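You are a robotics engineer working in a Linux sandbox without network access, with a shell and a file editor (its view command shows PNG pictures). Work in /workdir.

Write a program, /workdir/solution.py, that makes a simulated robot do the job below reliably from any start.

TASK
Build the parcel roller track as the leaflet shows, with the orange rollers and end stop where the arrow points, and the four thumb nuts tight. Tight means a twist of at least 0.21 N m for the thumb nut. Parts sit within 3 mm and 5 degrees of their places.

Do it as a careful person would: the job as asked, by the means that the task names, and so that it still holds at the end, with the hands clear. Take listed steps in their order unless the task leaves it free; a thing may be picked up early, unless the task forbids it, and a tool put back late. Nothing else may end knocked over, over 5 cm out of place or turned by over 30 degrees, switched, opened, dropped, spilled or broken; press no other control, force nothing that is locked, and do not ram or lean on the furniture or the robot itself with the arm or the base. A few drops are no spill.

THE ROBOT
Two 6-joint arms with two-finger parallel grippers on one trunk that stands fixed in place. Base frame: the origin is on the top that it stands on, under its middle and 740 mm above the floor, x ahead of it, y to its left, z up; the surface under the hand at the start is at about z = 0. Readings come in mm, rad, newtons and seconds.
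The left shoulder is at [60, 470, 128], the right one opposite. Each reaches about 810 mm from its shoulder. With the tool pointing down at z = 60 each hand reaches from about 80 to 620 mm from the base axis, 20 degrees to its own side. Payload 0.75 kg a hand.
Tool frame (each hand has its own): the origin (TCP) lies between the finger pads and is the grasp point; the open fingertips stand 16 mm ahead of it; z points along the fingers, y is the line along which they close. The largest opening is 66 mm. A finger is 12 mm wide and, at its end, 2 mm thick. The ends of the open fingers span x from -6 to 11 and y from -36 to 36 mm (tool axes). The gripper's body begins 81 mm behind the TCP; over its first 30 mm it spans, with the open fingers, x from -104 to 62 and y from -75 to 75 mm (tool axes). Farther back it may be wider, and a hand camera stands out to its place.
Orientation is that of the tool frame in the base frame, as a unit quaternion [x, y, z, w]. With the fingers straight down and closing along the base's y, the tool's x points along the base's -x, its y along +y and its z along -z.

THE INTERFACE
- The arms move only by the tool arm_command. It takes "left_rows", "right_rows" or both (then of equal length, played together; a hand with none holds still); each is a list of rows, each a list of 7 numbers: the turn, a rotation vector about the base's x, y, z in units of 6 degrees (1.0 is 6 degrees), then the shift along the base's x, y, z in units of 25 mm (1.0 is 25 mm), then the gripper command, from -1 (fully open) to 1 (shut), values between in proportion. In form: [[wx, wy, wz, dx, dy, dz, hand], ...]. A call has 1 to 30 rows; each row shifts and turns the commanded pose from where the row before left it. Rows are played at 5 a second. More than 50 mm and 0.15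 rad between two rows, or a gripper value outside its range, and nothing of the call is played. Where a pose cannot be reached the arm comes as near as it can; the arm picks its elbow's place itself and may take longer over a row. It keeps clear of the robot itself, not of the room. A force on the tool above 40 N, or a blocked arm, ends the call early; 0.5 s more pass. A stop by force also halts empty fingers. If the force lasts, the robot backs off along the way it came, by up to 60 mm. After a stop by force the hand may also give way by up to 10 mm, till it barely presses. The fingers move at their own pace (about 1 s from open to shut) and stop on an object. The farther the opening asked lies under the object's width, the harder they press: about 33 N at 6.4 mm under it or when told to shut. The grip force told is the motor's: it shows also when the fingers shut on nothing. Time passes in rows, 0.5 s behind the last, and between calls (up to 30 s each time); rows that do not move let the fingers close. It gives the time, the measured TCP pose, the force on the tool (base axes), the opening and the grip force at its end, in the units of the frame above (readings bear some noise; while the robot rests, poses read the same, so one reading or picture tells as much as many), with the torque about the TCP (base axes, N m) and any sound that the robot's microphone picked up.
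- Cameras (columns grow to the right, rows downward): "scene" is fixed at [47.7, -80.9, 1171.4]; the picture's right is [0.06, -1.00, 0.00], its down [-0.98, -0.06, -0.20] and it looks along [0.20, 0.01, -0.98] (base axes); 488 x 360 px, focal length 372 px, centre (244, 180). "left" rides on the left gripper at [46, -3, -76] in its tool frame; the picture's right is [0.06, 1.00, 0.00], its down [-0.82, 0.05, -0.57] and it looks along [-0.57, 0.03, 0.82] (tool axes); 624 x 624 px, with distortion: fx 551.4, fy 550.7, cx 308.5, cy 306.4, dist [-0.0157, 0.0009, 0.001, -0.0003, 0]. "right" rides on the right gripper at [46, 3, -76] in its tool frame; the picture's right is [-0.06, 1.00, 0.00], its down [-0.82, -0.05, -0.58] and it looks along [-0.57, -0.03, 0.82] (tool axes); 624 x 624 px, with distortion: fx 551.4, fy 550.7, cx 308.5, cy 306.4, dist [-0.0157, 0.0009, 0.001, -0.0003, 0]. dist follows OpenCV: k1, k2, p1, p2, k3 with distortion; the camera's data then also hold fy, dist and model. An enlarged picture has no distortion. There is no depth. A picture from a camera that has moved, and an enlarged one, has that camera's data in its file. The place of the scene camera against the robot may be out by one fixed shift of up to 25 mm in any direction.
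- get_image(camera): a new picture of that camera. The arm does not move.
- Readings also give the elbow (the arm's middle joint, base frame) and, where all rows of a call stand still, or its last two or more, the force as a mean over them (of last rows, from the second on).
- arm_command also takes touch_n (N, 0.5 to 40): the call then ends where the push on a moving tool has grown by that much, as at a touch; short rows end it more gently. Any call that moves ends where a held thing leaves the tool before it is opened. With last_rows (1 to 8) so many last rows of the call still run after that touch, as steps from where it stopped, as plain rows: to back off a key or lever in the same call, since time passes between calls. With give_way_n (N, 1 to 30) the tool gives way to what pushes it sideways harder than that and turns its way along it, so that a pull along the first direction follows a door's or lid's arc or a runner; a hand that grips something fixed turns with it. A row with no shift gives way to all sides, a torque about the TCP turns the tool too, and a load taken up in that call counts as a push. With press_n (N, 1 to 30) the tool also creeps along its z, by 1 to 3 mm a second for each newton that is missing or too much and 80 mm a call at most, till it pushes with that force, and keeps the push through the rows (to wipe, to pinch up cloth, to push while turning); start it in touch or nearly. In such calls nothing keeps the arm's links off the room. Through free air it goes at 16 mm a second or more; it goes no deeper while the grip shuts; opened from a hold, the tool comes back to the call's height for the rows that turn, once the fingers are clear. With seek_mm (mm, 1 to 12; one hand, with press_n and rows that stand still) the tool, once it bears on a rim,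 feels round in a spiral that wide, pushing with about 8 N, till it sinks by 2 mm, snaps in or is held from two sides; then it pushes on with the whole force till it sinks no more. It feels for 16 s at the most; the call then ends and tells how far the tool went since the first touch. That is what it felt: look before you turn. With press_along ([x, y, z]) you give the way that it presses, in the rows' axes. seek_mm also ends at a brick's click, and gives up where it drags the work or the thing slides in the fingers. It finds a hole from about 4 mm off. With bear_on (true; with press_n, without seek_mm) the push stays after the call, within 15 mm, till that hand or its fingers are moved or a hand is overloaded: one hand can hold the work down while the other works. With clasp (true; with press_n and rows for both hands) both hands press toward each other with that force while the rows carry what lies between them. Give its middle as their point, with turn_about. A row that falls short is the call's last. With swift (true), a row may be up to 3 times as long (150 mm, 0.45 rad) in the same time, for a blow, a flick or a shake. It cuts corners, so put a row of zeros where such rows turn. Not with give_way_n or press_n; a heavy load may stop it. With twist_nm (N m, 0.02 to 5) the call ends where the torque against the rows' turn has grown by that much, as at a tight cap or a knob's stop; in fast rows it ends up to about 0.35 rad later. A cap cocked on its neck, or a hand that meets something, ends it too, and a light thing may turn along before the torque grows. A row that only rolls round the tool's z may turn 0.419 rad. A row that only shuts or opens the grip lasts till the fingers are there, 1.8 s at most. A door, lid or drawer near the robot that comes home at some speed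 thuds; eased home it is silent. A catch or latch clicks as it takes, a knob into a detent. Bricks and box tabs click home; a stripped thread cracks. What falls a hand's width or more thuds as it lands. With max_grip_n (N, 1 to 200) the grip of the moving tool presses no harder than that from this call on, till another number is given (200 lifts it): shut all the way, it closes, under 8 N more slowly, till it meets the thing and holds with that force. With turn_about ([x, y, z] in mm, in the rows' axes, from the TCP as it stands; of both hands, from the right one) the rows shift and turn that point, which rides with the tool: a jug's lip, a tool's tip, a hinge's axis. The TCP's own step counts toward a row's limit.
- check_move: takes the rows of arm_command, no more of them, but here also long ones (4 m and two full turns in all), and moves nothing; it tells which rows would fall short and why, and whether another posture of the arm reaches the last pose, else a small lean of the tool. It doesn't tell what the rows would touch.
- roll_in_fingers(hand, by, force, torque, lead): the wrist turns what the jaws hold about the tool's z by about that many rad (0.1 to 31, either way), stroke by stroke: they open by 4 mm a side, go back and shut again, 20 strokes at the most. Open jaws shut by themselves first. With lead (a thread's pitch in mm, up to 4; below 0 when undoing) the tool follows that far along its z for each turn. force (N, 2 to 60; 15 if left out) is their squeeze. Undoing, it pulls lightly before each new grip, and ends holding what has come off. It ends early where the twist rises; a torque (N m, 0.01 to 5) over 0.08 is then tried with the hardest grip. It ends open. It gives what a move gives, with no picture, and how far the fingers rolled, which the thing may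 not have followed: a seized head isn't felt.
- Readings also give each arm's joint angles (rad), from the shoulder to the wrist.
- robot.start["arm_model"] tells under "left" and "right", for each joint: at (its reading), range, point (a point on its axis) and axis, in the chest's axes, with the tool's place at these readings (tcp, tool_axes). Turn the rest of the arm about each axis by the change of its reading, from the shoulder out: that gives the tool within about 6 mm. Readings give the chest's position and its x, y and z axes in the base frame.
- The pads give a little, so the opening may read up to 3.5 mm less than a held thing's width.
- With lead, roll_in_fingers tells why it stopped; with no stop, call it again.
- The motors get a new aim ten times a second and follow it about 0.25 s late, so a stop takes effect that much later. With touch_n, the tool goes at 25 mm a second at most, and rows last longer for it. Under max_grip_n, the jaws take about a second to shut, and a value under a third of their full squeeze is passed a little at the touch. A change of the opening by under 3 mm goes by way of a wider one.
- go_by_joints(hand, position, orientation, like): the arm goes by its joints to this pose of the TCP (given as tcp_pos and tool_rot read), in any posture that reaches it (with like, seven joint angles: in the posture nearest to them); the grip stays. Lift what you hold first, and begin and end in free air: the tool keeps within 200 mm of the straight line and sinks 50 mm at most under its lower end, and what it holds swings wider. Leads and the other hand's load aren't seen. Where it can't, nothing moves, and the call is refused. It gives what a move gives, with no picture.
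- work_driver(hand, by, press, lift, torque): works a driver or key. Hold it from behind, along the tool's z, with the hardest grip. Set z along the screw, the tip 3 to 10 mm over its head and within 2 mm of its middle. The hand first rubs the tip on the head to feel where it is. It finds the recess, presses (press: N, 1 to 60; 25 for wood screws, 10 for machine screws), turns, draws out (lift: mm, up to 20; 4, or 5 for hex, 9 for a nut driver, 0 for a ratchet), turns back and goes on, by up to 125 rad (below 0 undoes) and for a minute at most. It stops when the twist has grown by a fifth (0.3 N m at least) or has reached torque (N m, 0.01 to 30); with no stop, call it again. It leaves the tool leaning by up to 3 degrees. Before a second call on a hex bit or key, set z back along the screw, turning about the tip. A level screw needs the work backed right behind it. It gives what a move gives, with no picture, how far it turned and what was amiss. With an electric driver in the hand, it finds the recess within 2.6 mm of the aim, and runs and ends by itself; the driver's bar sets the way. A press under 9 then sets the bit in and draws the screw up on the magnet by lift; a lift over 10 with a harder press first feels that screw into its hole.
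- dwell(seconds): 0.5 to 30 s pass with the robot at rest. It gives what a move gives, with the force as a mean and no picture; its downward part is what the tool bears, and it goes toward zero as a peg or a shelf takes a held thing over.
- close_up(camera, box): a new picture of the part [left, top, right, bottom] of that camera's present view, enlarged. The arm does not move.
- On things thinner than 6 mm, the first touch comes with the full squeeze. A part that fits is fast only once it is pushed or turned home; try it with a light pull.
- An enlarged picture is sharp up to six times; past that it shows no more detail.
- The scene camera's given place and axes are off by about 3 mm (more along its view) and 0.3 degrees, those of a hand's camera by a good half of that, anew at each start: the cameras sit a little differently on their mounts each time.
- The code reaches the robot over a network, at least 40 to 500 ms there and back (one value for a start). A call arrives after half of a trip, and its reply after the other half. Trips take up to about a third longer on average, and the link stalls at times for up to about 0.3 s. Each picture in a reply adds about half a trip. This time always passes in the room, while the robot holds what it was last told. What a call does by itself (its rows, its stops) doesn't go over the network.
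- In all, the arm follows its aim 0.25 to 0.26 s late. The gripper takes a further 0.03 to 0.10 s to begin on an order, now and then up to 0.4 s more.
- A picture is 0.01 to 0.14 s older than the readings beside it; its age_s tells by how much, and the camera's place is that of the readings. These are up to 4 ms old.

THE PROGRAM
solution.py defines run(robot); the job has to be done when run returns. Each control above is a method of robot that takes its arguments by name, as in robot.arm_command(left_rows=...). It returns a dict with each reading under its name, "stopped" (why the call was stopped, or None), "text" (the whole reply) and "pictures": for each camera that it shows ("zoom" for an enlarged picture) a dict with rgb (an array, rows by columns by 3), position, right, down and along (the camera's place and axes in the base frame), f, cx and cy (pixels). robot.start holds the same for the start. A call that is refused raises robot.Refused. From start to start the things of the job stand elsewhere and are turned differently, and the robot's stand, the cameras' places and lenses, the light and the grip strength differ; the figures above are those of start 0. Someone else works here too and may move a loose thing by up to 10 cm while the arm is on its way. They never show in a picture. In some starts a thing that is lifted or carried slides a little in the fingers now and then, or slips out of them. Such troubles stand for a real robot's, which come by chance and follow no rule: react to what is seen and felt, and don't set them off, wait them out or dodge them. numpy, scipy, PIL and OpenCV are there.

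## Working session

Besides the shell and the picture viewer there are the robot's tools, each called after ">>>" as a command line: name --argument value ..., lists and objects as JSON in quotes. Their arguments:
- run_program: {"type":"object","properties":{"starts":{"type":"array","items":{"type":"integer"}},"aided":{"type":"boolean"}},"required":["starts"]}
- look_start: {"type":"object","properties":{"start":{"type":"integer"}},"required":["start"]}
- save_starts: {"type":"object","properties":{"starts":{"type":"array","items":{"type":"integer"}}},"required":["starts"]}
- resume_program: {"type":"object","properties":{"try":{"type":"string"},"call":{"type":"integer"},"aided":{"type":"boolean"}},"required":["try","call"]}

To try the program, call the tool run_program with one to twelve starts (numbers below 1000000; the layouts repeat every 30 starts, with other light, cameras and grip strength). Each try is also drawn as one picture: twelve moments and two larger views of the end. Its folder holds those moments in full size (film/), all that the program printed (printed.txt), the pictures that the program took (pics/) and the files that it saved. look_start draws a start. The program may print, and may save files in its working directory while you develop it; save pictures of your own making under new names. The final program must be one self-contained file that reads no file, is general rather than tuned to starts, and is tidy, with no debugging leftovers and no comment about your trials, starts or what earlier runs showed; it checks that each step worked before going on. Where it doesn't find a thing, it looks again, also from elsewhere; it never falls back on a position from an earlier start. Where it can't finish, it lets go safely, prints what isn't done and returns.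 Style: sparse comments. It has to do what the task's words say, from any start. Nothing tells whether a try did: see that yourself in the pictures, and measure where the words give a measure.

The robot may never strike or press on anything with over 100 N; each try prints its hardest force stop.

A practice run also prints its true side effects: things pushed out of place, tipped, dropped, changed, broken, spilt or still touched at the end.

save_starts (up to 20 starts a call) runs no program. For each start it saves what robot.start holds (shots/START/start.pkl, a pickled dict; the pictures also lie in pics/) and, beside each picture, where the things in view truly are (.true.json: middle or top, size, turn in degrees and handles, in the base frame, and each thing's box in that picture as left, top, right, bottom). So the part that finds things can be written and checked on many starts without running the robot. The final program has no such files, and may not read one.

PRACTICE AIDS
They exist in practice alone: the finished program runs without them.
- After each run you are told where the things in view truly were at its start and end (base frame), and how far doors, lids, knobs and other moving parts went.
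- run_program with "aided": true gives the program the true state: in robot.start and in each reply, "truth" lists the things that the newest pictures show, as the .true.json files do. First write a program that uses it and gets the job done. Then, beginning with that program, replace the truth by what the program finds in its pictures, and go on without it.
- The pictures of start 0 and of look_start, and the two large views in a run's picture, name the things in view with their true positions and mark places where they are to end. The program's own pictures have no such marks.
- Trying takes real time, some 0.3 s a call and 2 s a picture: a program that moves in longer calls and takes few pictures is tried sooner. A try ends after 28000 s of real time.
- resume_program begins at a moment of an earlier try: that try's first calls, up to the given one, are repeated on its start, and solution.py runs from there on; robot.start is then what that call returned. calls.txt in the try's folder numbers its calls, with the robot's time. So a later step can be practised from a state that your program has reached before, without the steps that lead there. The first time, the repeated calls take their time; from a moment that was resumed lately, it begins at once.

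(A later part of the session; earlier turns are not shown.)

>>> run_program --starts '[0]' --aided true

```text
start 0: the program ran to its end; ended at 1 s after 8 calls; force stops 0; side effects: none; picture: runs/003_start0/film.png
truly, at the start (base frame, mm): track bed middle [218.0, 5.0, 39.0], turned 80.0 degrees; notched rail middle [306.0, 244.0, 15.0], turned 179.0 degrees; guide bar middle [355.0, 298.0, 8.0], turned 4.0 degrees; spacer middle [356.0, 67.0, 6.0], turned -172.0 degrees; notched rail middle [329.0, -208.0, 15.0], turned -7.0 degrees; guide bar middle [381.0, -270.0, 8.0], turned 0.0 degrees; spacer middle [486.0, -307.0, 6.0], turned -76.0 degrees; end stop middle [464.0, 29.0, 12.0], turned 14.0 degrees; steel roller middle [257.0, 400.0, 24.0], turned 0.0 degrees; steel roller middle [257.0, -380.0, 24.0], turned 0.0 degrees; steel roller middle [369.0, 400.0, 24.0], turned 0.0 degrees; steel roller middle [371.0, -380.0, 24.0], turned 0.0 degrees; steel roller middle [425.0, 400.0, 24.0], turned 0.0 degrees; brake roller middle [315.0, 400.0, 24.0], turned 0.0 degrees; brake roller middle [313.0, -380.0, 24.0], turned 0.0 degrees; thumb nut middle [493.0, 162.0, 8.0], turned -48.0 degrees
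truly, at the end (base frame, mm): track bed middle [218.0, 5.0, 39.0], turned 80.0 degrees; notched rail middle [306.0, 244.0, 15.0], turned 179.0 degrees; guide bar middle [355.0, 298.0, 8.0], turned 4.0 degrees; spacer middle [356.0, 67.0, 6.0], turned -172.0 degrees; notched rail middle [329.0, -208.0, 15.0], turned -7.0 degrees; guide bar middle [381.0, -270.0, 8.0], turned 0.0 degrees; spacer middle [486.0, -307.0, 6.0], turned -76.0 degrees; end stop middle [464.0, 29.0, 12.0], turned 14.0 degrees; steel roller middle [257.0, 400.0, 24.0], turned 0.0 degrees; steel roller middle [257.0, -380.0, 24.0], turned 0.0 degrees; steel roller middle [369.0, 400.0, 24.0], turned 0.0 degrees; steel roller middle [371.0, -380.0, 24.0], turned 0.0 degrees; steel roller middle [425.0, 400.0, 24.0], turned 0.0 degrees; brake roller middle [315.0, 400.0, 24.0], turned 0.0 degrees; brake roller middle [313.0, -380.0, 24.0], turned 0.0 degrees; thumb nut middle [493.0, 162.0, 8.0], turned -48.0 degrees
 -0.056 , -0.1967]), 'along': array([ 0.1963,  0.0112, -0.9805]), 'f': 2233.1, 'cx': 598.0, 'cy': 1020.0, 'age_s': 0.046, 'rgb': (360, 488, 3)}
6.00 times; it has an f, cx and cy of its own
z2 {'position': array([  47.7,  -80.9, 1171.4]), 'right': array([ 0.0571, -0.9984,  0.    ]), 'down': array([-0.9789, -0.056 , -0.1967]), 'along': array([ 0.1963,  0.0112, -0.9805]), 'f': 2233.1, 'cx': 118.0, 'cy': 1020.0, 'age_s': 0.043, 'rgb': (360, 488, 3)}
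6.00 times; it has an f, cx and cy of its own
z3 {'position': array([  47.7,  -80.9, 1171.4]), 'right': array([ 0.0571, -0.9984,  0.    ]), 'down': array([-0.9789, -0.056 , -0.1967]), 'along': array([ 0.1963,  0.0112, -0.9805]), 'f': 2233.1, 'cx': 598.0, 'cy': 780.0, 'age_s': 0.02, 'rgb': (360, 488, 3)}
6.00 times; it has an f, cx and cy of its own
z4 {'position': array([  47.7,  -80.9, 1171.4]), 'right': array([ 0.0571, -0.9984,  0.    ]), 'down': array([-0.9789, -0.056 , -0.1967]), 'along': array([ 0.1963,  0.0112, -0.9805]), 'f': 2233.1, 'cx': 118.0, 'cy': 780.0, 'age_s': 0.03, 'rgb': (360, 488, 3)}
6.00 times; it has an f, cx and cy of its own
z5 {'position': array([  47.7,  -80.9, 1171.4]), 'right': array([ 0.0571, -0.9984,  0.    ]), 'down': array([-0.9789, -0.056 , -0.1967]), 'along': array([ 0.1963,  0.0112, -0.9805]), 'f': 1339.8, 'cx': 330.4, 'cy': 144.0, 'age_s': 0.05, 'rgb': (360, 488, 3)}
3.60 times; it has an f, cx and cy of its own
z6 {'position': array([  47.7,  -80.9, 1171.4]), 'right': array([ 0.0571, -0.9984,  0.    ]), 'down': array([-0.9789, -0.056 , -0.1967]), 'along': array([ 0.1963,  0.0112, -0.9805]), 'f': 2233.1, 'cx': 448.0, 'cy': 480.0, 'age_s': 0.027, 'rgb': (360, 488, 3)}
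6.00 times; it has an f, cx and cy of its own
z7 {'position': array([264. , 279.7, 410.6]), 'right': array([-0.0588,  0.9982,  0.0101]), 'down': array([0.8221, 0.0427, 0.5677]), 'along': array([ 0.5663,  0.0417, -0.8232]), 'f': 1711.5, 'cx': 338.2, 'cy': 643.8, 'age_s': 0.036, 'rgb': (624, 624, 3)}
3.10 times; it has an f, cx and cy of its own
/workdir/runs/003_start0 ['Refused', '__class__', '__delattr__', '__dict__', '__dir__', '__doc__', '__eq__', '__firstlineno__', '__format__', '__ge__', '__getattr__', '__getattribute__', '__getstate__', '__gt__', '__hash__', '__init__', '__init_subclass__', '__le__', '__lt__', '__module__', '__ne__', '__new__', '__reduce__', '__reduce_ex__', '__repr__', '__setattr__', '__sizeof__', '__static_attributes__', '__str__', '__subclasshook__', '__weakref__', '_answer', '_n', 'start']
```

```bash
cd /workdir/runs/003_start0; ls -R . | head -60; cat calls.txt; python3 -c "
import cv2, numpy as np
I=[cv2.imread(f'z{i}.png') for i in range(7)]
M=np.vstack([np.hstack(I[1:3]),np.hstack(I[3:5])])
cv2.imwrite('../../view/a.png',cv2.resize(M,None,fx=1.6,fy=1.6,interpolation=cv2.INTER_CUBIC))
cv2.imwrite('../../view/b.png',np.hstack([I[5],I[6]]))
"
```

```text
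.:
calls.txt
film
film.png
pics
printed.txt
solution.py
z0.png
z1.png
z2.png
z3.png
z4.png
z5.png
z6.png
z7.png

./film:
00_0s.png
01_0s.png
02_0s.png
03_0s.png
04_0s.png
05_0s.png
06_1s.png
07_1s.png
08_1s.png
09_1s.png
10_1s.png
11_1s.png

./pics:
000_left.json
000_left.png
000_right.json
000_right.png
000_scene.json
000_scene.png
001_zoom.json
001_zoom.png
002_zoom.json
002_zoom.png
003_zoom.json
003_zoom.png
004_zoom.json
004_zoom.png
005_zoom.json
005_zoom.png
006_zoom.json
006_zoom.png
007_zoom.json
007_zoom.png
008_zoom.json
008_zoom.png
1 0.1 s close_up
2 0.2 s close_up
3 0.4 s close_up
4 0.5 s close_up
5 0.6 s close_up
6 0.7 s close_up
7 0.8 s close_up
8 0.9 s close_up
```

View /workdir/view/a.png

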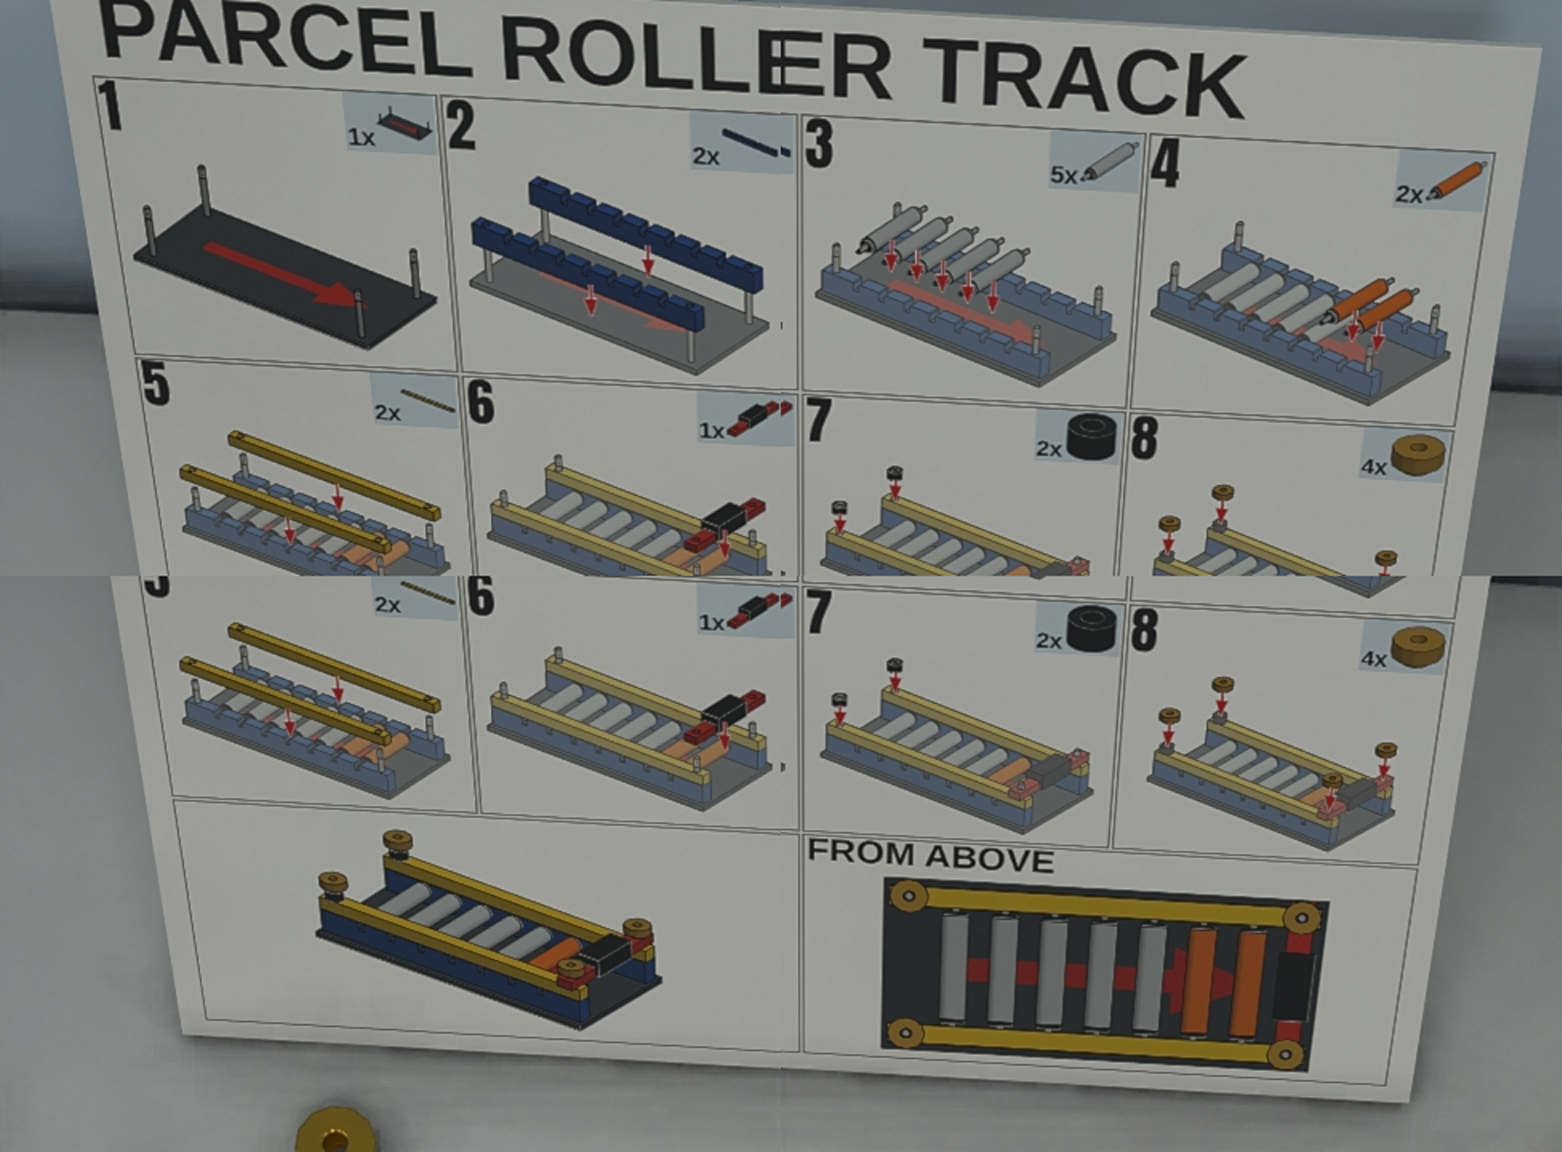

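View /workdir/view/b.png

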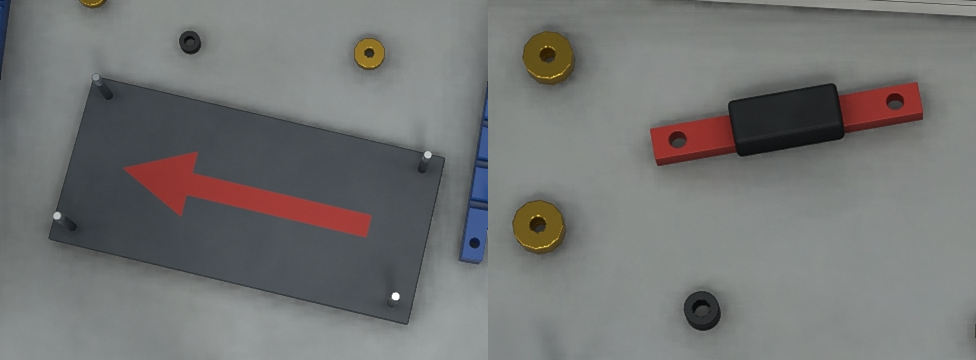

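View /workdir/runs/003_start0/film.png

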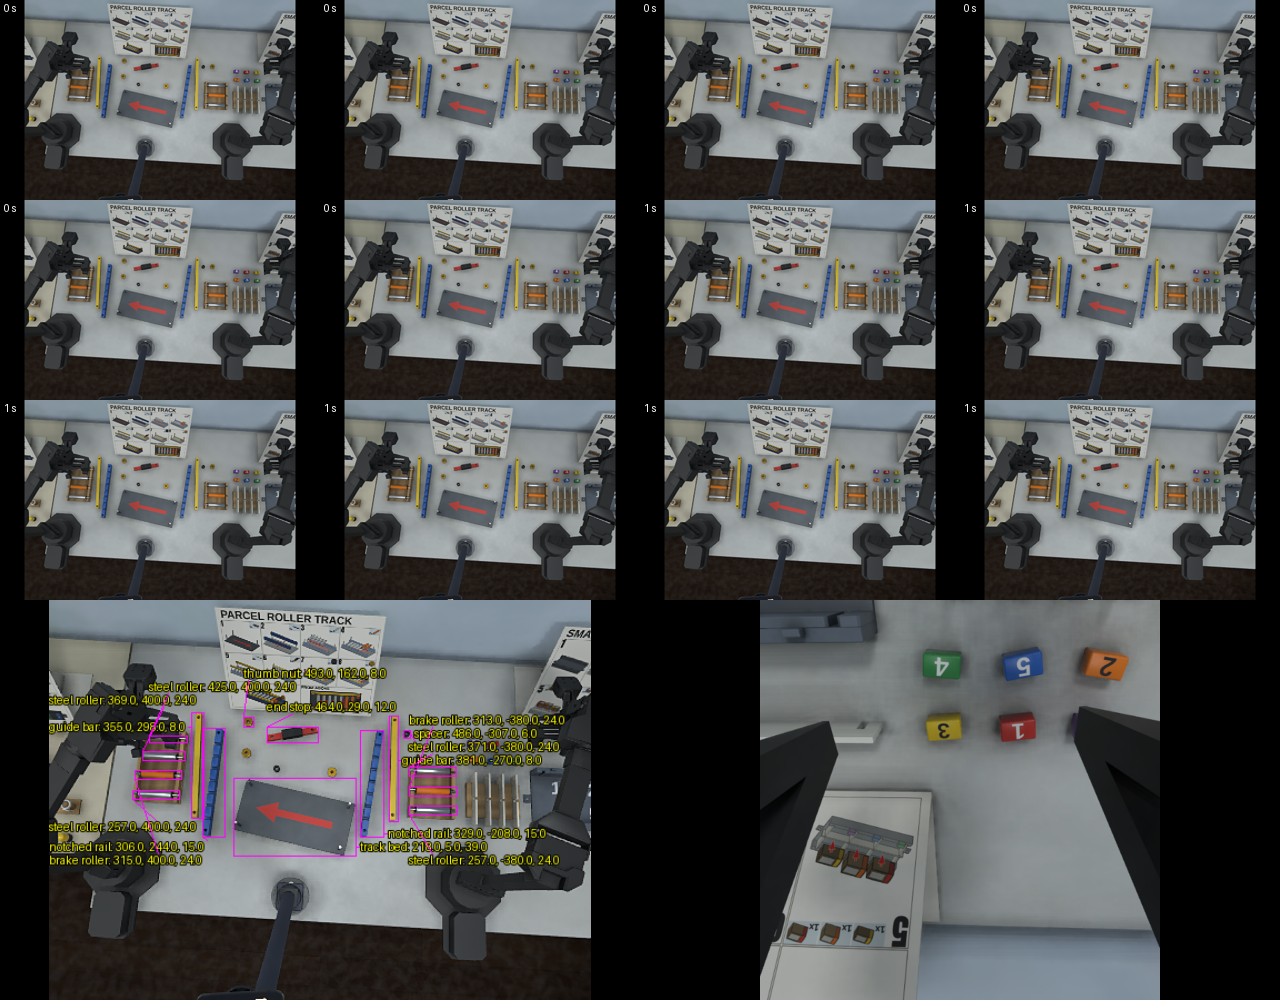

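```bash
cd /workdir; python3 -c "
import json
for s in range(30):
    T=json.load(open(f'shots/{s}/pics/000_scene.true.json'))['things']
    out=[]
    for t in T:
        n=t['name']
        if 'roller' in n: continue
        out.append('%s(%d,%d,%d)'%(n.split()[-1],t['centre'][0],t['centre'][1],t['yaw']))
    r=[t for t in T if 'roller' in t['name']]
    print(s,' '.join(out), '| R', ' '.join('%s%d,%d'%(t['name'][0],t['centre'][0],t['centre'][1]) for t in r if t['name'][0]=='b'), set(t['yaw'] for t in r))
"
cat > solution.py <<'E'
import numpy as np, cv2, os, time, pickle
def run(robot):
    t0=time.time()
    r=robot.arm_command(left_rows=[[0,0,0,0,0,-1,-1]]*3)
    print(time.time()-t0, r['text'], list(r['pictures'].keys()), r.keys()); t0=time.time()
    r=robot.arm_command(left_rows=[[0,0,0,0,-1,0,-1]]*5, right_rows=[[0,0,0,0,1,0,-1]]*5)
    print(time.time()-t0, r['text'], list(r['pictures'].keys())); t0=time.time()
    r=robot.get_image(camera='left')
    print(time.time()-t0, r['text'], list(r['pictures'].keys()), r.keys()); t0=time.time()
    r=robot.get_image(camera='scene')
    print(time.time()-t0, r['text'], list(r['pictures'].keys())); t0=time.time()
    r=robot.close_up(camera='left',box=[200,100,400,300])
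    print(time.time()-t0, r['text'], list(r['pictures'].keys())); t0=time.time()
    r=robot.dwell(seconds=1)
    print(time.time()-t0, r['text'], list(r['pictures'].keys())); t0=time.time()
    r=robot.check_move(left_rows=[[0,0,0,0,-20,0,-1],[0,0,0,0,0,-6,-1]])
    print(time.time()-t0, r); t0=time.time()
    r=robot.go_by_joints(hand='left',position=[150,150,200],orientation=[0,1,0,0])
    print(time.time()-t0, r['text'], list(r['pictures'].keys())); t0=time.time()
    r=robot.get_image(camera='left')
    r=robot.dwell(seconds=10)
    print(time.time()-t0, r['text'], list(r['pictures'].keys())); t0=time.time()
E
```

```text
0 bed(218,5,80) rail(306,244,179) bar(355,298,4) spacer(356,67,-172) rail(329,-208,-7) bar(381,-270,0) spacer(486,-307,-76) stop(464,29,14) nut(493,162,-48) | R b315,400 b313,-380 {0.0}
1 bed(204,79,-96) rail(320,287,2) bar(474,500,83) spacer(386,140,113) rail(322,-174,-1) bar(248,-228,4) spacer(408,-77,-4) stop(432,83,0) nut(358,49,-74) | R b265,450 b263,-330 {0.0}
2 bed(194,13,98) rail(302,223,3) bar(249,285,-179) spacer(503,190,-90) rail(423,-226,-3) bar(381,-270,0) spacer(422,-134,160) stop(481,-22,7) nut(563,451,1) | R b315,400 b313,-380 {0.0}
3 bed(224,5,96) rail(381,254,-1) bar(354,305,-2) spacer(427,-114,64) rail(347,-227,2) bar(328,-278,5) spacer(397,40,45) stop(487,-15,-6) nut(541,384,8) | R b315,400 b313,-380 {0.0}
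4 bed(232,25,-75) rail(358,242,-5) bar(441,305,-1) spacer(476,-131,32) rail(381,-215,0) bar(330,-261,3) spacer(434,-135,7) stop(422,-32,145) nut(398,177,-152) | R b315,400 b313,-380 {0.0}
5 bed(288,44,94) rail(320,243,179) bar(263,295,177) spacer(583,271,-23) rail(299,-213,3) bar(425,-262,1) spacer(310,-150,173) stop(478,14,6) nut(415,105,22) | R b315,400 b313,-380 {0.0}
6 bed(293,2,-88) rail(275,224,4) bar(400,302,-2) rail(343,-232,-1) bar(437,-281,-1) stop(491,7,-5) nut(612,328,-19) nut(484,171,-142) nut(422,-162,17) | R b315,400 b313,-380 {0.0}
7 bed(309,37,-94) rail(280,234,-2) bar(272,283,-4) spacer(139,138,-72) rail(378,-221,0) bar(393,-264,1) spacer(105,-119,-156) stop(501,-14,-4) nut(519,304,-55) nut(434,-61,44) | R b315,400 {0.0}
8 bed(251,60,-90) rail(170,300,-1) bar(371,353,3) spacer(126,101,112) rail(310,-142,2) bar(102,-237,-180) spacer(125,201,-112) stop(415,148,-175) nut(436,-15,126) | R b265,450 b263,-330 {0.0}
9 bed(300,14,-88) rail(315,216,-4) bar(346,272,1) spacer(134,-194,53) rail(381,-215,0) bar(360,-256,2) spacer(107,-101,-96) stop(448,2,-10) nut(440,120,-171) nut(583,262,54) | R b315,400 b313,-380 {0.0}
10 bed(177,0,-84) rail(274,234,172) bar(555,302,176) spacer(325,93,142) rail(385,-223,2) bar(332,-267,-1) spacer(513,-335,30) stop(483,-18,-10) nut(340,44,-141) | R b315,400 b313,-380 {0.0}
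11 bed(295,-4,-86) rail(377,253,0) bar(368,292,0) spacer(441,156,119) rail(381,-215,0) bar(245,-262,175) spacer(132,-40,118) stop(488,-36,5) nut(373,203,-5) nut(411,62,90) nut(427,-150,85) | R b315,400 {0.0}
12 bed(289,92,-85) rail(359,295,4) bar(379,359,0) spacer(495,-130,108) rail(402,-175,0) bar(361,-224,-5) spacer(91,-37,-146) stop(476,7,0) nut(479,120,-96) | R b315,450 b313,-330 {0.0}
13 bed(296,33,-88) rail(387,251,2) bar(325,299,1) spacer(419,195,-123) rail(313,-206,-11) bar(356,-277,-1) spacer(135,4,-111) stop(489,2,-5) nut(537,328,88) | R b315,400 b313,-380 {0.0}
14 bed(183,26,-106) rail(381,235,0) bar(196,283,-1) spacer(330,-101,50) rail(399,-223,2) bar(280,-275,-174) spacer(401,186,-19) stop(456,-19,3) nut(458,194,80) nut(404,27,69) | R b315,400 b313,-380 {0.0}
15 bed(243,81,-71) rail(324,307,0) bar(331,340,0) spacer(442,129,-153) rail(316,-184,1) bar(324,-238,0) spacer(434,259,-35) stop(427,4,-13) nut(440,402,25) | R b265,450 b263,-330 {0.0}
16 bed(153,37,84) rail(370,254,-1) bar(370,297,-1) spacer(495,338,-2) rail(274,-192,177) bar(392,-250,-2) spacer(408,-82,-172) stop(500,36,-1) nut(431,169,-126) | R b315,400 b313,-380 {0.0}
17 bed(205,1,-77) rail(364,250,0) bar(424,292,1) spacer(164,243,-137) rail(402,-224,0) bar(358,-284,2) spacer(440,-157,-103) stop(499,35,3) nut(383,93,179) nut(455,203,-65) | R b315,400 b313,-380 {0.0}
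18 bed(270,43,-91) rail(381,235,0) bar(290,291,-4) spacer(478,-118,26) rail(375,-228,1) bar(381,-270,0) spacer(408,-175,-126) stop(492,-11,8) nut(400,150,72) | R b315,400 b313,-380 {0.0}
19 bed(288,132,-85) rail(364,354,-1) bar(401,397,2) rail(233,-109,173) bar(381,-170,0) spacer(417,72,49) stop(482,139,-7) nut(418,142,-139) nut(408,20,84) | R b315,500 b313,-280 {0.0}
20 bed(287,64,-87) rail(122,212,92) bar(322,298,14) rail(423,-176,3) bar(381,-220,0) stop(481,60,0) nut(404,174,-75) nut(489,456,154) nut(498,-262,-88) | R b315,450 b313,-330 {0.0}
21 bed(247,10,86) rail(360,252,-1) bar(342,296,-2) spacer(430,4,40) rail(365,-223,-1) bar(361,-279,1) spacer(443,82,-62) stop(496,49,1) nut(397,146,25) | R b315,400 b313,-380 {0.0}
22 bed(184,13,102) rail(266,231,-3) bar(522,290,6) spacer(409,-54,11) rail(343,-237,0) bar(361,-272,0) spacer(407,-174,-85) stop(471,-109,-4) nut(386,58,-97) | R b315,400 b313,-380 {0.0}
23 bed(191,41,-94) rail(380,256,0) bar(427,296,2) spacer(357,-108,82) rail(218,-203,1) bar(452,-267,-6) spacer(389,30,97) stop(441,58,-174) nut(433,205,-81) | R b315,400 b313,-380 {0.0}
24 bed(188,32,-108) rail(388,250,-1) bar(389,297,-4) spacer(438,-3,111) rail(256,-196,-10) bar(314,-277,0) spacer(456,-130,31) stop(483,62,-1) nut(402,85,-127) | R b315,400 b313,-380 {0.0}
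25 bed(301,10,-90) rail(97,40,-101) bar(416,300,-2) spacer(405,-69,71) rail(352,-256,11) bar(222,-194,0) spacer(333,246,-18) stop(472,-47,20) nut(458,65,-163) | R b315,400 b313,-380 {0.0}
26 bed(264,43,-92) rail(132,66,-87) bar(361,320,1) spacer(257,271,-114) rail(295,-155,2) bar(414,-222,-2) spacer(476,-296,-83) stop(439,104,-7) nut(387,114,-178) | R b265,450 b263,-330 {0.0}
27 bed(217,10,-54) rail(333,241,1) bar(376,291,1) spacer(413,-56,-55) rail(336,-199,1) bar(532,-247,177) spacer(492,147,30) stop(482,23,1) nut(406,148,-83) | R b315,400 b313,-380 {0.0}
28 bed(186,-28,88) rail(346,242,-8) bar(312,175,-5) spacer(309,8,8) rail(354,-220,-2) bar(453,-284,-2) spacer(341,-114,-11) stop(490,-6,10) nut(556,314,92) | R b315,400 b313,-380 {0.0}
29 bed(229,86,-86) rail(330,295,1) bar(268,348,-1) spacer(422,-34,-60) rail(307,-130,-1) bar(255,-239,-1) spacer(351,54,-136) stop(446,97,-4) nut(430,222,161) | R b265,450 b263,-330 {0.0}
```

>>> run_program --starts '[0]' --aided true

```text
start 0: the program ran to its end; ended at 17 s after 10 calls; force stops 0; side effects: none; picture: runs/004_start0/film.png
truly, at the start (base frame, mm): track bed middle [218.0, 5.0, 39.0], turned 80.0 degrees; notched rail middle [306.0, 244.0, 15.0], turned 179.0 degrees; guide bar middle [355.0, 298.0, 8.0], turned 4.0 degrees; spacer middle [356.0, 67.0, 6.0], turned -172.0 degrees; notched rail middle [329.0, -208.0, 15.0], turned -7.0 degrees; guide bar middle [381.0, -270.0, 8.0], turned 0.0 degrees; spacer middle [486.0, -307.0, 6.0], turned -76.0 degrees; end stop middle [464.0, 29.0, 12.0], turned 14.0 degrees; steel roller middle [257.0, 400.0, 24.0], turned 0.0 degrees; steel roller middle [257.0, -380.0, 24.0], turned 0.0 degrees; steel roller middle [369.0, 400.0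, 24.0], turned 0.0 degrees; steel roller middle [371.0, -380.0, 24.0], turned 0.0 degrees; steel roller middle [425.0, 400.0, 24.0], turned 0.0 degrees; brake roller middle [315.0, 400.0, 24.0], turned 0.0 degrees; brake roller middle [313.0, -380.0, 24.0], turned 0.0 degrees; thumb nut middle [493.0, 162.0, 8.0], turned -48.0 degrees
truly, at the end (base frame, mm): track bed middle [218.0, 5.0, 39.0], turned 80.0 degrees; notched rail middle [306.0, 244.0, 15.0], turned 179.0 degrees; guide bar middle [355.0, 298.0, 8.0], turned 4.0 degrees; spacer middle [356.0, 67.0, 6.0], turned -172.0 degrees; notched rail middle [329.0, -208.0, 15.0], turned -7.0 degrees; guide bar middle [381.0, -270.0, 8.0], turned 0.0 degrees; spacer middle [486.0, -307.0, 6.0], turned -76.0 degrees; end stop middle [464.0, 29.0, 12.0], turned 14.0 degrees; steel roller middle [257.0, 400.0, 24.0], turned 0.0 degrees; steel roller middle [257.0, -380.0, 24.0], turned 0.0 degrees; steel roller middle [369.0, 400.0, 24.0], turned 0.0 degrees; steel roller middle [371.0, -380.0, 24.0], turned 0.0 degrees; steel roller middle [425.0, 400.0, 24.0], turned 0.0 degrees; brake roller middle [315.0, 400.0, 24.0], turned 0.0 degrees; brake roller middle [313.0, -380.0, 24.0], turned 0.0 degrees; thumb nut middle [493.0, 162.0, 8.0], turned -48.0 degrees
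p_z': [12.0, 36.0]}, {'name': 'steel roller', 'centre': [257.0, -380.0, 24.0], 'size': [20.0, 20.0, 132.0], 'yaw': 0.0, 'tilt': 90, 'foot_top_z': [12.0, 36.0]}, {'name': 'steel roller', 'centre': [369.0, 400.0, 24.0], 'size': [20.0, 20.0, 132.0], 'yaw': 0.0, 'tilt': 90, 'foot_top_z': [12.0, 36.0]}, {'name': 'steel roller', 'centre': [371.0, -380.0, 24.0], 'size': [20.0, 20.0, 132.0], 'yaw': 0.0, 'tilt': 90, 'foot_top_z': [12.0, 36.0]}, {'name': 'steel roller', 'centre': [425.0, 400.0, 24.0], 'size': [20.0, 20.0, 132.0], 'yaw': 0.0, 'tilt': 90, 'foot_top_z': [12.0, 36.0]}, {'name': 'brake roller', 'centre': [315.0, 400.0, 24.0], 'size': [20.0, 20.0, 132.0], 'yaw': 0.0, 'tilt': 90, 'foot_top_z': [12.0, 36.0]}, {'name': 'brake roller', 'centre': [313.0, -380.0, 24.0], 'size': [20.0, 20.0, 132.0], 'yaw': 0.0, 'tilt': 90, 'foot_top_z': [12.0, 36.0]}, {'name': 'thumb nut', 'centre': [493.0, 162.0, 8.0], 'size': [28.0, 28.0, 15.0], 'yaw': -48.0, 'tilt': 0, 'foot_top_z': [0.0, 15.0]}], 'pictures': {}}
0.524543046951294 time: 6.0
left_tcp_pos: [151.4, 149.1, 193.2]
left_tool_rot: [0.001, 1.0, 0.013, -0.004]
left_force: [1.7, -4.7, 0.7]
left_moment: [0.09, 0.0, -0.02]
left_grip_width: 66.1
left_grip_force: 0.1
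left_joint angles: [1.292, -0.059, 0.0, 1.759, 0.002, 1.47, 1.29]
left_elbow: [70.8, 429.6, 434.5]
right_tcp_pos: [401.8, -476.2, 212.3]
right_tool_rot: [0.002, 1.0, 0.0, -0.018]
right_force: [2.2, -0.2, 1.2]
right_moment: [0.0, -0.01, -0.01]
right_grip_width: 66.1
right_grip_force: 0.0
right_joint angles: [-0.017, -0.033, 0.0, 1.663, 0.0, 1.548, -0.016]
right_elbow: [107.2, -471.3, 430.4]
chest position: [-0.1, 0.2, 127.9]
chest axes: [[1.0, 0.0, 0.0], [0.0, 1.0, 0.0], [0.0, 0.0, 1.0]] []
3.930253028869629 time: 16.7
left_tcp_pos: [150.7, 150.3, 193.0]
left_tool_rot: [0.001, 1.0, 0.012, -0.004]
left_force: [0.4, -2.2, -0.3]
left_mean force: [0.95, -2.9, 0.64]
left_moment: [0.04, 0.01, -0.02]
left_grip_width: 66.1
left_grip_force: 0.1
left_joint angles: [1.293, -0.065, 0.0, 1.765, 0.002, 1.468, 1.292]
left_elbow: [72.2, 431.2, 432.3]
right_tcp_pos: [401.2, -476.0, 213.2]
right_tool_rot: [0.001, 1.0, 0.0, -0.017]
right_force: [2.0, 0.7, 0.3]
right_mean force: [2.29, -0.14, 0.11]
right_moment: [-0.01, -0.02, 0.03]
right_grip_width: 66.1
right_grip_force: 0.0
right_joint angles: [-0.017, -0.037, 0.0, 1.665, 0.0, 1.548, -0.016]
right_elbow: [109.8, -472.9, 427.5]
chest position: [-0.1, 0.2, 127.9]
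chest axes: [[1.0, 0.0, 0.0], [0.0, 1.0, 0.0], [0.0, 0.0, 1.0]] []
```

```bash
cd /workdir/runs/004_start0; cut -c1-400 printed.txt | grep -v -E "elbow|chest pos|moment|grip_" ; cat calls.txt; ls pics
```

```text
0.516432523727417 time: 1.2
left_tcp_pos: [310.5, 281.7, 259.2]
left_tool_rot: [0.0, 1.0, 0.008, -0.01]
left_force: [3.4, -2.5, 2.4]
left_joint angles: [0.644, -0.131, 0.0, 1.616, 0.0, 1.684, 0.644]
right_tcp_pos: [399.8, -598.3, 214.4]
right_tool_rot: [0.002, 1.0, 0.003, -0.014]
right_force: [0.9, -1.0, 1.3]
right_joint angles: [-0.36, 0.031, 0.0, 1.58, -0.003, 1.56, -0.358]
left joints allow a turn about the tool's z of: [3.665, -2.269]
0.6323940753936768 time: 2.8
left_tcp_pos: [307.4, 160.0, 258.5]
left_tool_rot: [0.001, 1.0, 0.008, -0.005]
left_force: [-2.9, 3.8, -2.4]
left_joint angles: [0.897, 0.15, 0.0, 1.279, 0.0, 1.733, 0.895]
right_tcp_pos: [402.1, -476.4, 212.1]
right_tool_rot: [0.001, 1.0, 0.0, -0.018]
right_force: [3.3, -0.6, 0.5]
right_joint angles: [-0.017, -0.031, 0.0, 1.662, 0.0, 1.548, -0.017]
left joints allow a turn about the tool's z of: [3.84, -2.094]
right joints allow a turn about the tool's z of: [2.967, -2.967]
chest axes: [[1.0, 0.0, 0.0], [0.0, 1.0, 0.0], [0.0, 0.0, 1.0]] []
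1.1231296062469482 taken ['left'] dict_keys(['stopped', 'text', 'taken', 'truth', 'pictures'])
0.4775426387786865 taken ['scene']
0.687201738357544 3.10 times; it has an f, cx and cy of its own ['zoom']
0.5869324207305908 time: 4.7
left_tcp_pos: [307.7, 159.7, 258.9]
left_tool_rot: [0.001, 1.0, 0.008, -0.005]
left_force: [-3.0, 2.9, -3.2]
left_mean force: [-2.8, 3.4, -2.43]
left_joint angles: [0.897, 0.15, 0.0, 1.276, 0.0, 1.733, 0.895]
right_tcp_pos: [401.9, -476.3, 212.2]
right_tool_rot: [0.002, 1.0, 0.0, -0.018]
right_force: [3.4, 0.1, 0.0]
right_mean force: [3.02, -0.27, 0.43]
right_joint angles: [-0.017, -0.031, 0.0, 1.663, 0.0, 1.548, -0.016]
chest axes: [[1.0, 0.0, 0.0], [0.0, 1.0, 0.0], [0.0, 0.0, 1.0]] []
0.1995222568511963 {'stopped': None, 'text': 'left hand would fall short: row 1, 2 (row 1: the arm is stretched; short by 371.0 mm and 0.0 rad; no clear posture reaches the last pose from here)', 'left hand would fall short': 'row 1, 2 (row 1: the arm is stretched; short by 371.0 mm and 0.0 rad; no clear posture reaches the last pose from here)', 'truth': [{'name': 'track bed', 'centre': [218.0, 5
0.524543046951294 time: 6.0
left_tcp_pos: [151.4, 149.1, 193.2]
left_tool_rot: [0.001, 1.0, 0.013, -0.004]
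left_force: [1.7, -4.7, 0.7]
left_joint angles: [1.292, -0.059, 0.0, 1.759, 0.002, 1.47, 1.29]
right_tcp_pos: [401.8, -476.2, 212.3]
right_tool_rot: [0.002, 1.0, 0.0, -0.018]
right_force: [2.2, -0.2, 1.2]
right_joint angles: [-0.017, -0.033, 0.0, 1.663, 0.0, 1.548, -0.016]
chest axes: [[1.0, 0.0, 0.0], [0.0, 1.0, 0.0], [0.0, 0.0, 1.0]] []
3.930253028869629 time: 16.7
left_tcp_pos: [150.7, 150.3, 193.0]
left_tool_rot: [0.001, 1.0, 0.012, -0.004]
left_force: [0.4, -2.2, -0.3]
left_mean force: [0.95, -2.9, 0.64]
left_joint angles: [1.293, -0.065, 0.0, 1.765, 0.002, 1.468, 1.292]
right_tcp_pos: [401.2, -476.0, 213.2]
right_tool_rot: [0.001, 1.0, 0.0, -0.017]
right_force: [2.0, 0.7, 0.3]
right_mean force: [2.29, -0.14, 0.11]
right_joint angles: [-0.017, -0.037, 0.0, 1.665, 0.0, 1.548, -0.016]
chest axes: [[1.0, 0.0, 0.0], [0.0, 1.0, 0.0], [0.0, 0.0, 1.0]] []
1 1.2 s arm_command
2 2.8 s arm_command
3 2.9 s get_image
4 3.0 s get_image
5 3.1 s close_up
6 4.7 s dwell
7 4.7 s check_move
8 6.0 s go_by_joints
9 6.1 s get_image
10 16.7 s dwell
000_left.json
000_left.png
000_right.json
000_right.png
000_scene.json
000_scene.png
003_left.json
003_left.png
004_scene.json
004_scene.png
005_zoom.json
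005_zoom.png
009_left.json
009_left.png
```

```bash
cd /workdir; cat > dev/ex.py <<'E'
import numpy as np, cv2, os, time, pickle
from scipy.spatial.transform import Rotation as Ro
DOWN=np.array([[-1,0,0],[0,1,0],[0,0,-1.]])
def Rz(a): return Ro.from_euler('z',a,degrees=True).as_matrix()
def Ry(a): return Ro.from_euler('y',a,degrees=True).as_matrix()
def Rx(a): return Ro.from_euler('x',a,degrees=True).as_matrix()
class X:
    def __init__(s,robot):
        s.r=robot; s.last=robot.start; s.log=[]; s.g={'left':-1,'right':-1}
        s.cmd={h:s.pose(h) for h in ('left','right')}
    def pose(s,h): return np.array(s.last[h+'_tcp_pos']),Ro.from_quat(s.last[h+'_tool_rot']).as_matrix()
    def go(s,h,p,R=None,g=None,step=30,rstep=0.13,n=None,hold=0,**kw):
        p0,R0=s.cmd[h]; p=np.array(p,float)
        if R is None: R=R0
        if g is not None: s.g[h]=g
        w=Ro.from_matrix(R@R0.T).as_rotvec(); d=p-p0
        if n is None: n=max(1,int(np.ceil(max(np.linalg.norm(d)/step,np.linalg.norm(w)/rstep))))
        rows=[list(np.degrees(w)/6/n)+list(d/25/n)+[s.g[h]]]*n+[[0]*6+[s.g[h]]]*hold
        while rows:
            s.last=s.r.arm_command(**{h+'_rows':rows[:30]},**kw); rows=rows[30:]
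            if s.last['stopped']: print('STOP',s.last['stopped']); break
        s.cmd[h]=(p,R) if not s.last['stopped'] else s.pose(h)
        return s.last
    def pic(s,cam,box=None,tag=''):
        r=s.r.get_image(camera=cam) if box is None else s.r.close_up(camera=cam,box=[int(b) for b in box])
        p=r['pictures'][cam if box is None else 'zoom']
        s.log.append(dict(tag=tag,cam=cam,box=box,pic=p,read={k:v for k,v in s.last.items() if k not in('pictures','text')},cmd=dict(s.cmd)))
        return p
    def save(s): pickle.dump(dict(log=s.log,start={k:v for k,v in s.r.start.items()}),open('log.pkl','wb'))
def proj(p,X):
    d=np.array(X,float)-p['position']; z=d@p['along']
    return np.stack([p['cx']+p['f']*(d@p['right'])/z,p['cy']+p['f']*(d@p['down'])/z],-1)
E
cat > solution.py <<'E'
import sys; sys.path.insert(0,'/workdir/dev')
from ex import *
def run(robot):
    x=X(robot); h='left'
    def look(T,yaw,dist,tag,pitch=0,zoom=True):
        R=Rz(yaw)@Ry(pitch)@DOWN
        along=R@np.array([-0.57,0.03,0.82]); c=np.array(T)-along*dist
        p=c-R@np.array([46,-3,-76])
        q=x.cmd[h][0].copy(); q[2]=max(q[2],200); x.go(h,q)
        x.go(h,[p[0],p[1],max(p[2],200)],R); x.go(h,p,hold=2)
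        print(tag,p,x.pose(h)[0])
        x.pic(h,tag=tag)
        if zoom: x.pic(h,[208,208,416,416],tag=tag+'z')
    look([218,5,20],-90,400,'bed')
    look([218,5,20],-45,330,'bed2')
    look([302,137,60],-60,170,'stud')
    look([184,158,60],-60,170,'stud2')
    look([356,67,6],-45,190,'spacer')
    look([400,160,8],-45,190,'nut')
    look([464,29,12],-60,260,'stop')
    look([306,244,15],-90,330,'rail')
    look([420,244,15],-90,190,'rail2')
    look([306,244,15],-90,190,'rail3')
    look([306,244,15],0,190,'rail4')
    look([340,400,24],0,260,'rack')
    look([340,400,24],-90,260,'rack2')
    look([315,340,24],-90,180,'rack3')
    x.save()
E
```

```text
(no output)
```

>>> run_program --starts '[0]' --aided true

```text
start 0: the program ran to its end; ended at 68 s after 70 calls; force stops 0; side effects: none; picture: runs/005_start0/film.png
truly, at the start (base frame, mm): track bed middle [218.0, 5.0, 39.0], turned 80.0 degrees; notched rail middle [306.0, 244.0, 15.0], turned 179.0 degrees; guide bar middle [355.0, 298.0, 8.0], turned 4.0 degrees; spacer middle [356.0, 67.0, 6.0], turned -172.0 degrees; notched rail middle [329.0, -208.0, 15.0], turned -7.0 degrees; guide bar middle [381.0, -270.0, 8.0], turned 0.0 degrees; spacer middle [486.0, -307.0, 6.0], turned -76.0 degrees; end stop middle [464.0, 29.0, 12.0], turned 14.0 degrees; steel roller middle [257.0, 400.0, 24.0], turned 0.0 degrees; steel roller middle [257.0, -380.0, 24.0], turned 0.0 degrees; steel roller middle [369.0, 400.0, 24.0], turned 0.0 degrees; steel roller middle [371.0, -380.0, 24.0], turned 0.0 degrees; steel roller middle [425.0, 400.0, 24.0], turned 0.0 degrees; brake roller middle [315.0, 400.0, 24.0], turned 0.0 degrees; brake roller middle [313.0, -380.0, 24.0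], turned 0.0 degrees; thumb nut middle [493.0, 162.0, 8.0], turned -48.0 degrees
truly, at the end (base frame, mm): track bed middle [218.0, 5.0, 39.0], turned 80.0 degrees; notched rail middle [306.0, 244.0, 15.0], turned 179.0 degrees; guide bar middle [355.0, 298.0, 8.0], turned 4.0 degrees; spacer middle [356.0, 67.0, 6.0], turned -172.0 degrees; notched rail middle [329.0, -208.0, 15.0], turned -7.0 degrees; guide bar middle [381.0, -270.0, 8.0], turned 0.0 degrees; spacer middle [486.0, -307.0, 6.0], turned -76.0 degrees; end stop middle [464.0, 29.0, 12.0], turned 14.0 degrees; steel roller middle [257.0, 400.0, 24.0], turned 0.0 degrees; steel roller middle [257.0, -380.0, 24.0], turned 0.0 degrees; steel roller middle [369.0, 400.0, 24.0], turned 0.0 degrees; steel roller middle [371.0, -380.0, 24.0], turned 0.0 degrees; steel roller middle [425.0, 400.0, 24.0], turned 0.0 degrees; brake roller middle [315.0, 400.0, 24.0], turned 0.0 degrees; brake roller middle [313.0, -380.0, 24.0], turned 0.0 degrees; thumb nut middle [493.0, 162.0, 8.0], turned -48.0 degrees
bed [209. 187. 272.] [208.3 187.3 274.6]
bed2 [112.6410896  100.60083682 214.6       ] [114.1 103.4 213.4]
stud [274.73134665 180.03069305 123.4       ] [273.8 180.9 128.1]
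stud2 [156.73134665 201.03069305 123.4       ] [155.8 201.7 128. ]
spacer [310.03805922 109.14356416  85.8       ] [308.3 110.3  88.4]
nut [354.03805922 202.14356416  87.8       ] [352.8 203.   89.3]
stop [408.74307806 115.10779627 149.2       ] [409.1 115.9 142.5]
rail [299.1 386.1 209.6] [300.1 383.8 209.5]
rail2 [417.3 306.3  94.8] [416.1 306.4  97.9]
rail3 [303.3 306.3  94.8] [301.6 307.4 100.2]
rail4 [243.7 241.3  94.8] [242.2 242.3 100.1]
rack [237.8 395.2 161.2] [236.1 395.9 166.4]
rack2 [335.2 502.2 161.2] [333.9 499.5 165. ]
rack3 [312.6 396.6  95.6] [309.8 395.9  99.5]
```

```bash
cd /workdir; cat > dev/mont.py <<'E'
import sys,pickle,cv2,numpy as np
def mont(ims,cols,size=None):
    if size: ims=[cv2.resize(i,(size,int(size*i.shape[0]/i.shape[1])),interpolation=cv2.INTER_AREA) for i in ims]
    H=max(i.shape[0] for i in ims); W=max(i.shape[1] for i in ims)
    rows=(len(ims)+cols-1)//cols; M=np.zeros((rows*H,cols*W,3),np.uint8)
    for k,i in enumerate(ims): M[k//cols*H:k//cols*H+i.shape[0],k%cols*W:k%cols*W+i.shape[1]]=i
    return M
if __name__=='__main__':
    L=pickle.load(open(sys.argv[1]+'/log.pkl','rb'))['log']
    idx=eval(sys.argv[2]); ims=[]
    for k in idx:
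        im=L[k]['pic']['rgb'][:,:,::-1].copy(); cv2.putText(im,f"{k} {L[k]['tag']}",(5,20),0,0.6,(0,0,255),2); ims.append(im)
    cv2.imwrite('view/'+(sys.argv[5] if len(sys.argv)>5 else 'a')+'.png',mont(ims,int(sys.argv[3]),int(sys.argv[4]) if len(sys.argv)>4 and int(sys.argv[4]) else None))
E
python3 dev/mont.py runs/005_start0 "[0,2,4,5,6,7]" 3 0 a;python3 dev/mont.py runs/005_start0 "[8,9,10,11,12,13]" 3 0 b;python3 dev/mont.py runs/005_start0 "[14,16,17,18,19,20]" 3 0 c; python3 dev/mont.py runs/005_start0 "[22,23,24,25,26,27]" 3 0 d
```

```text
(no output)
```

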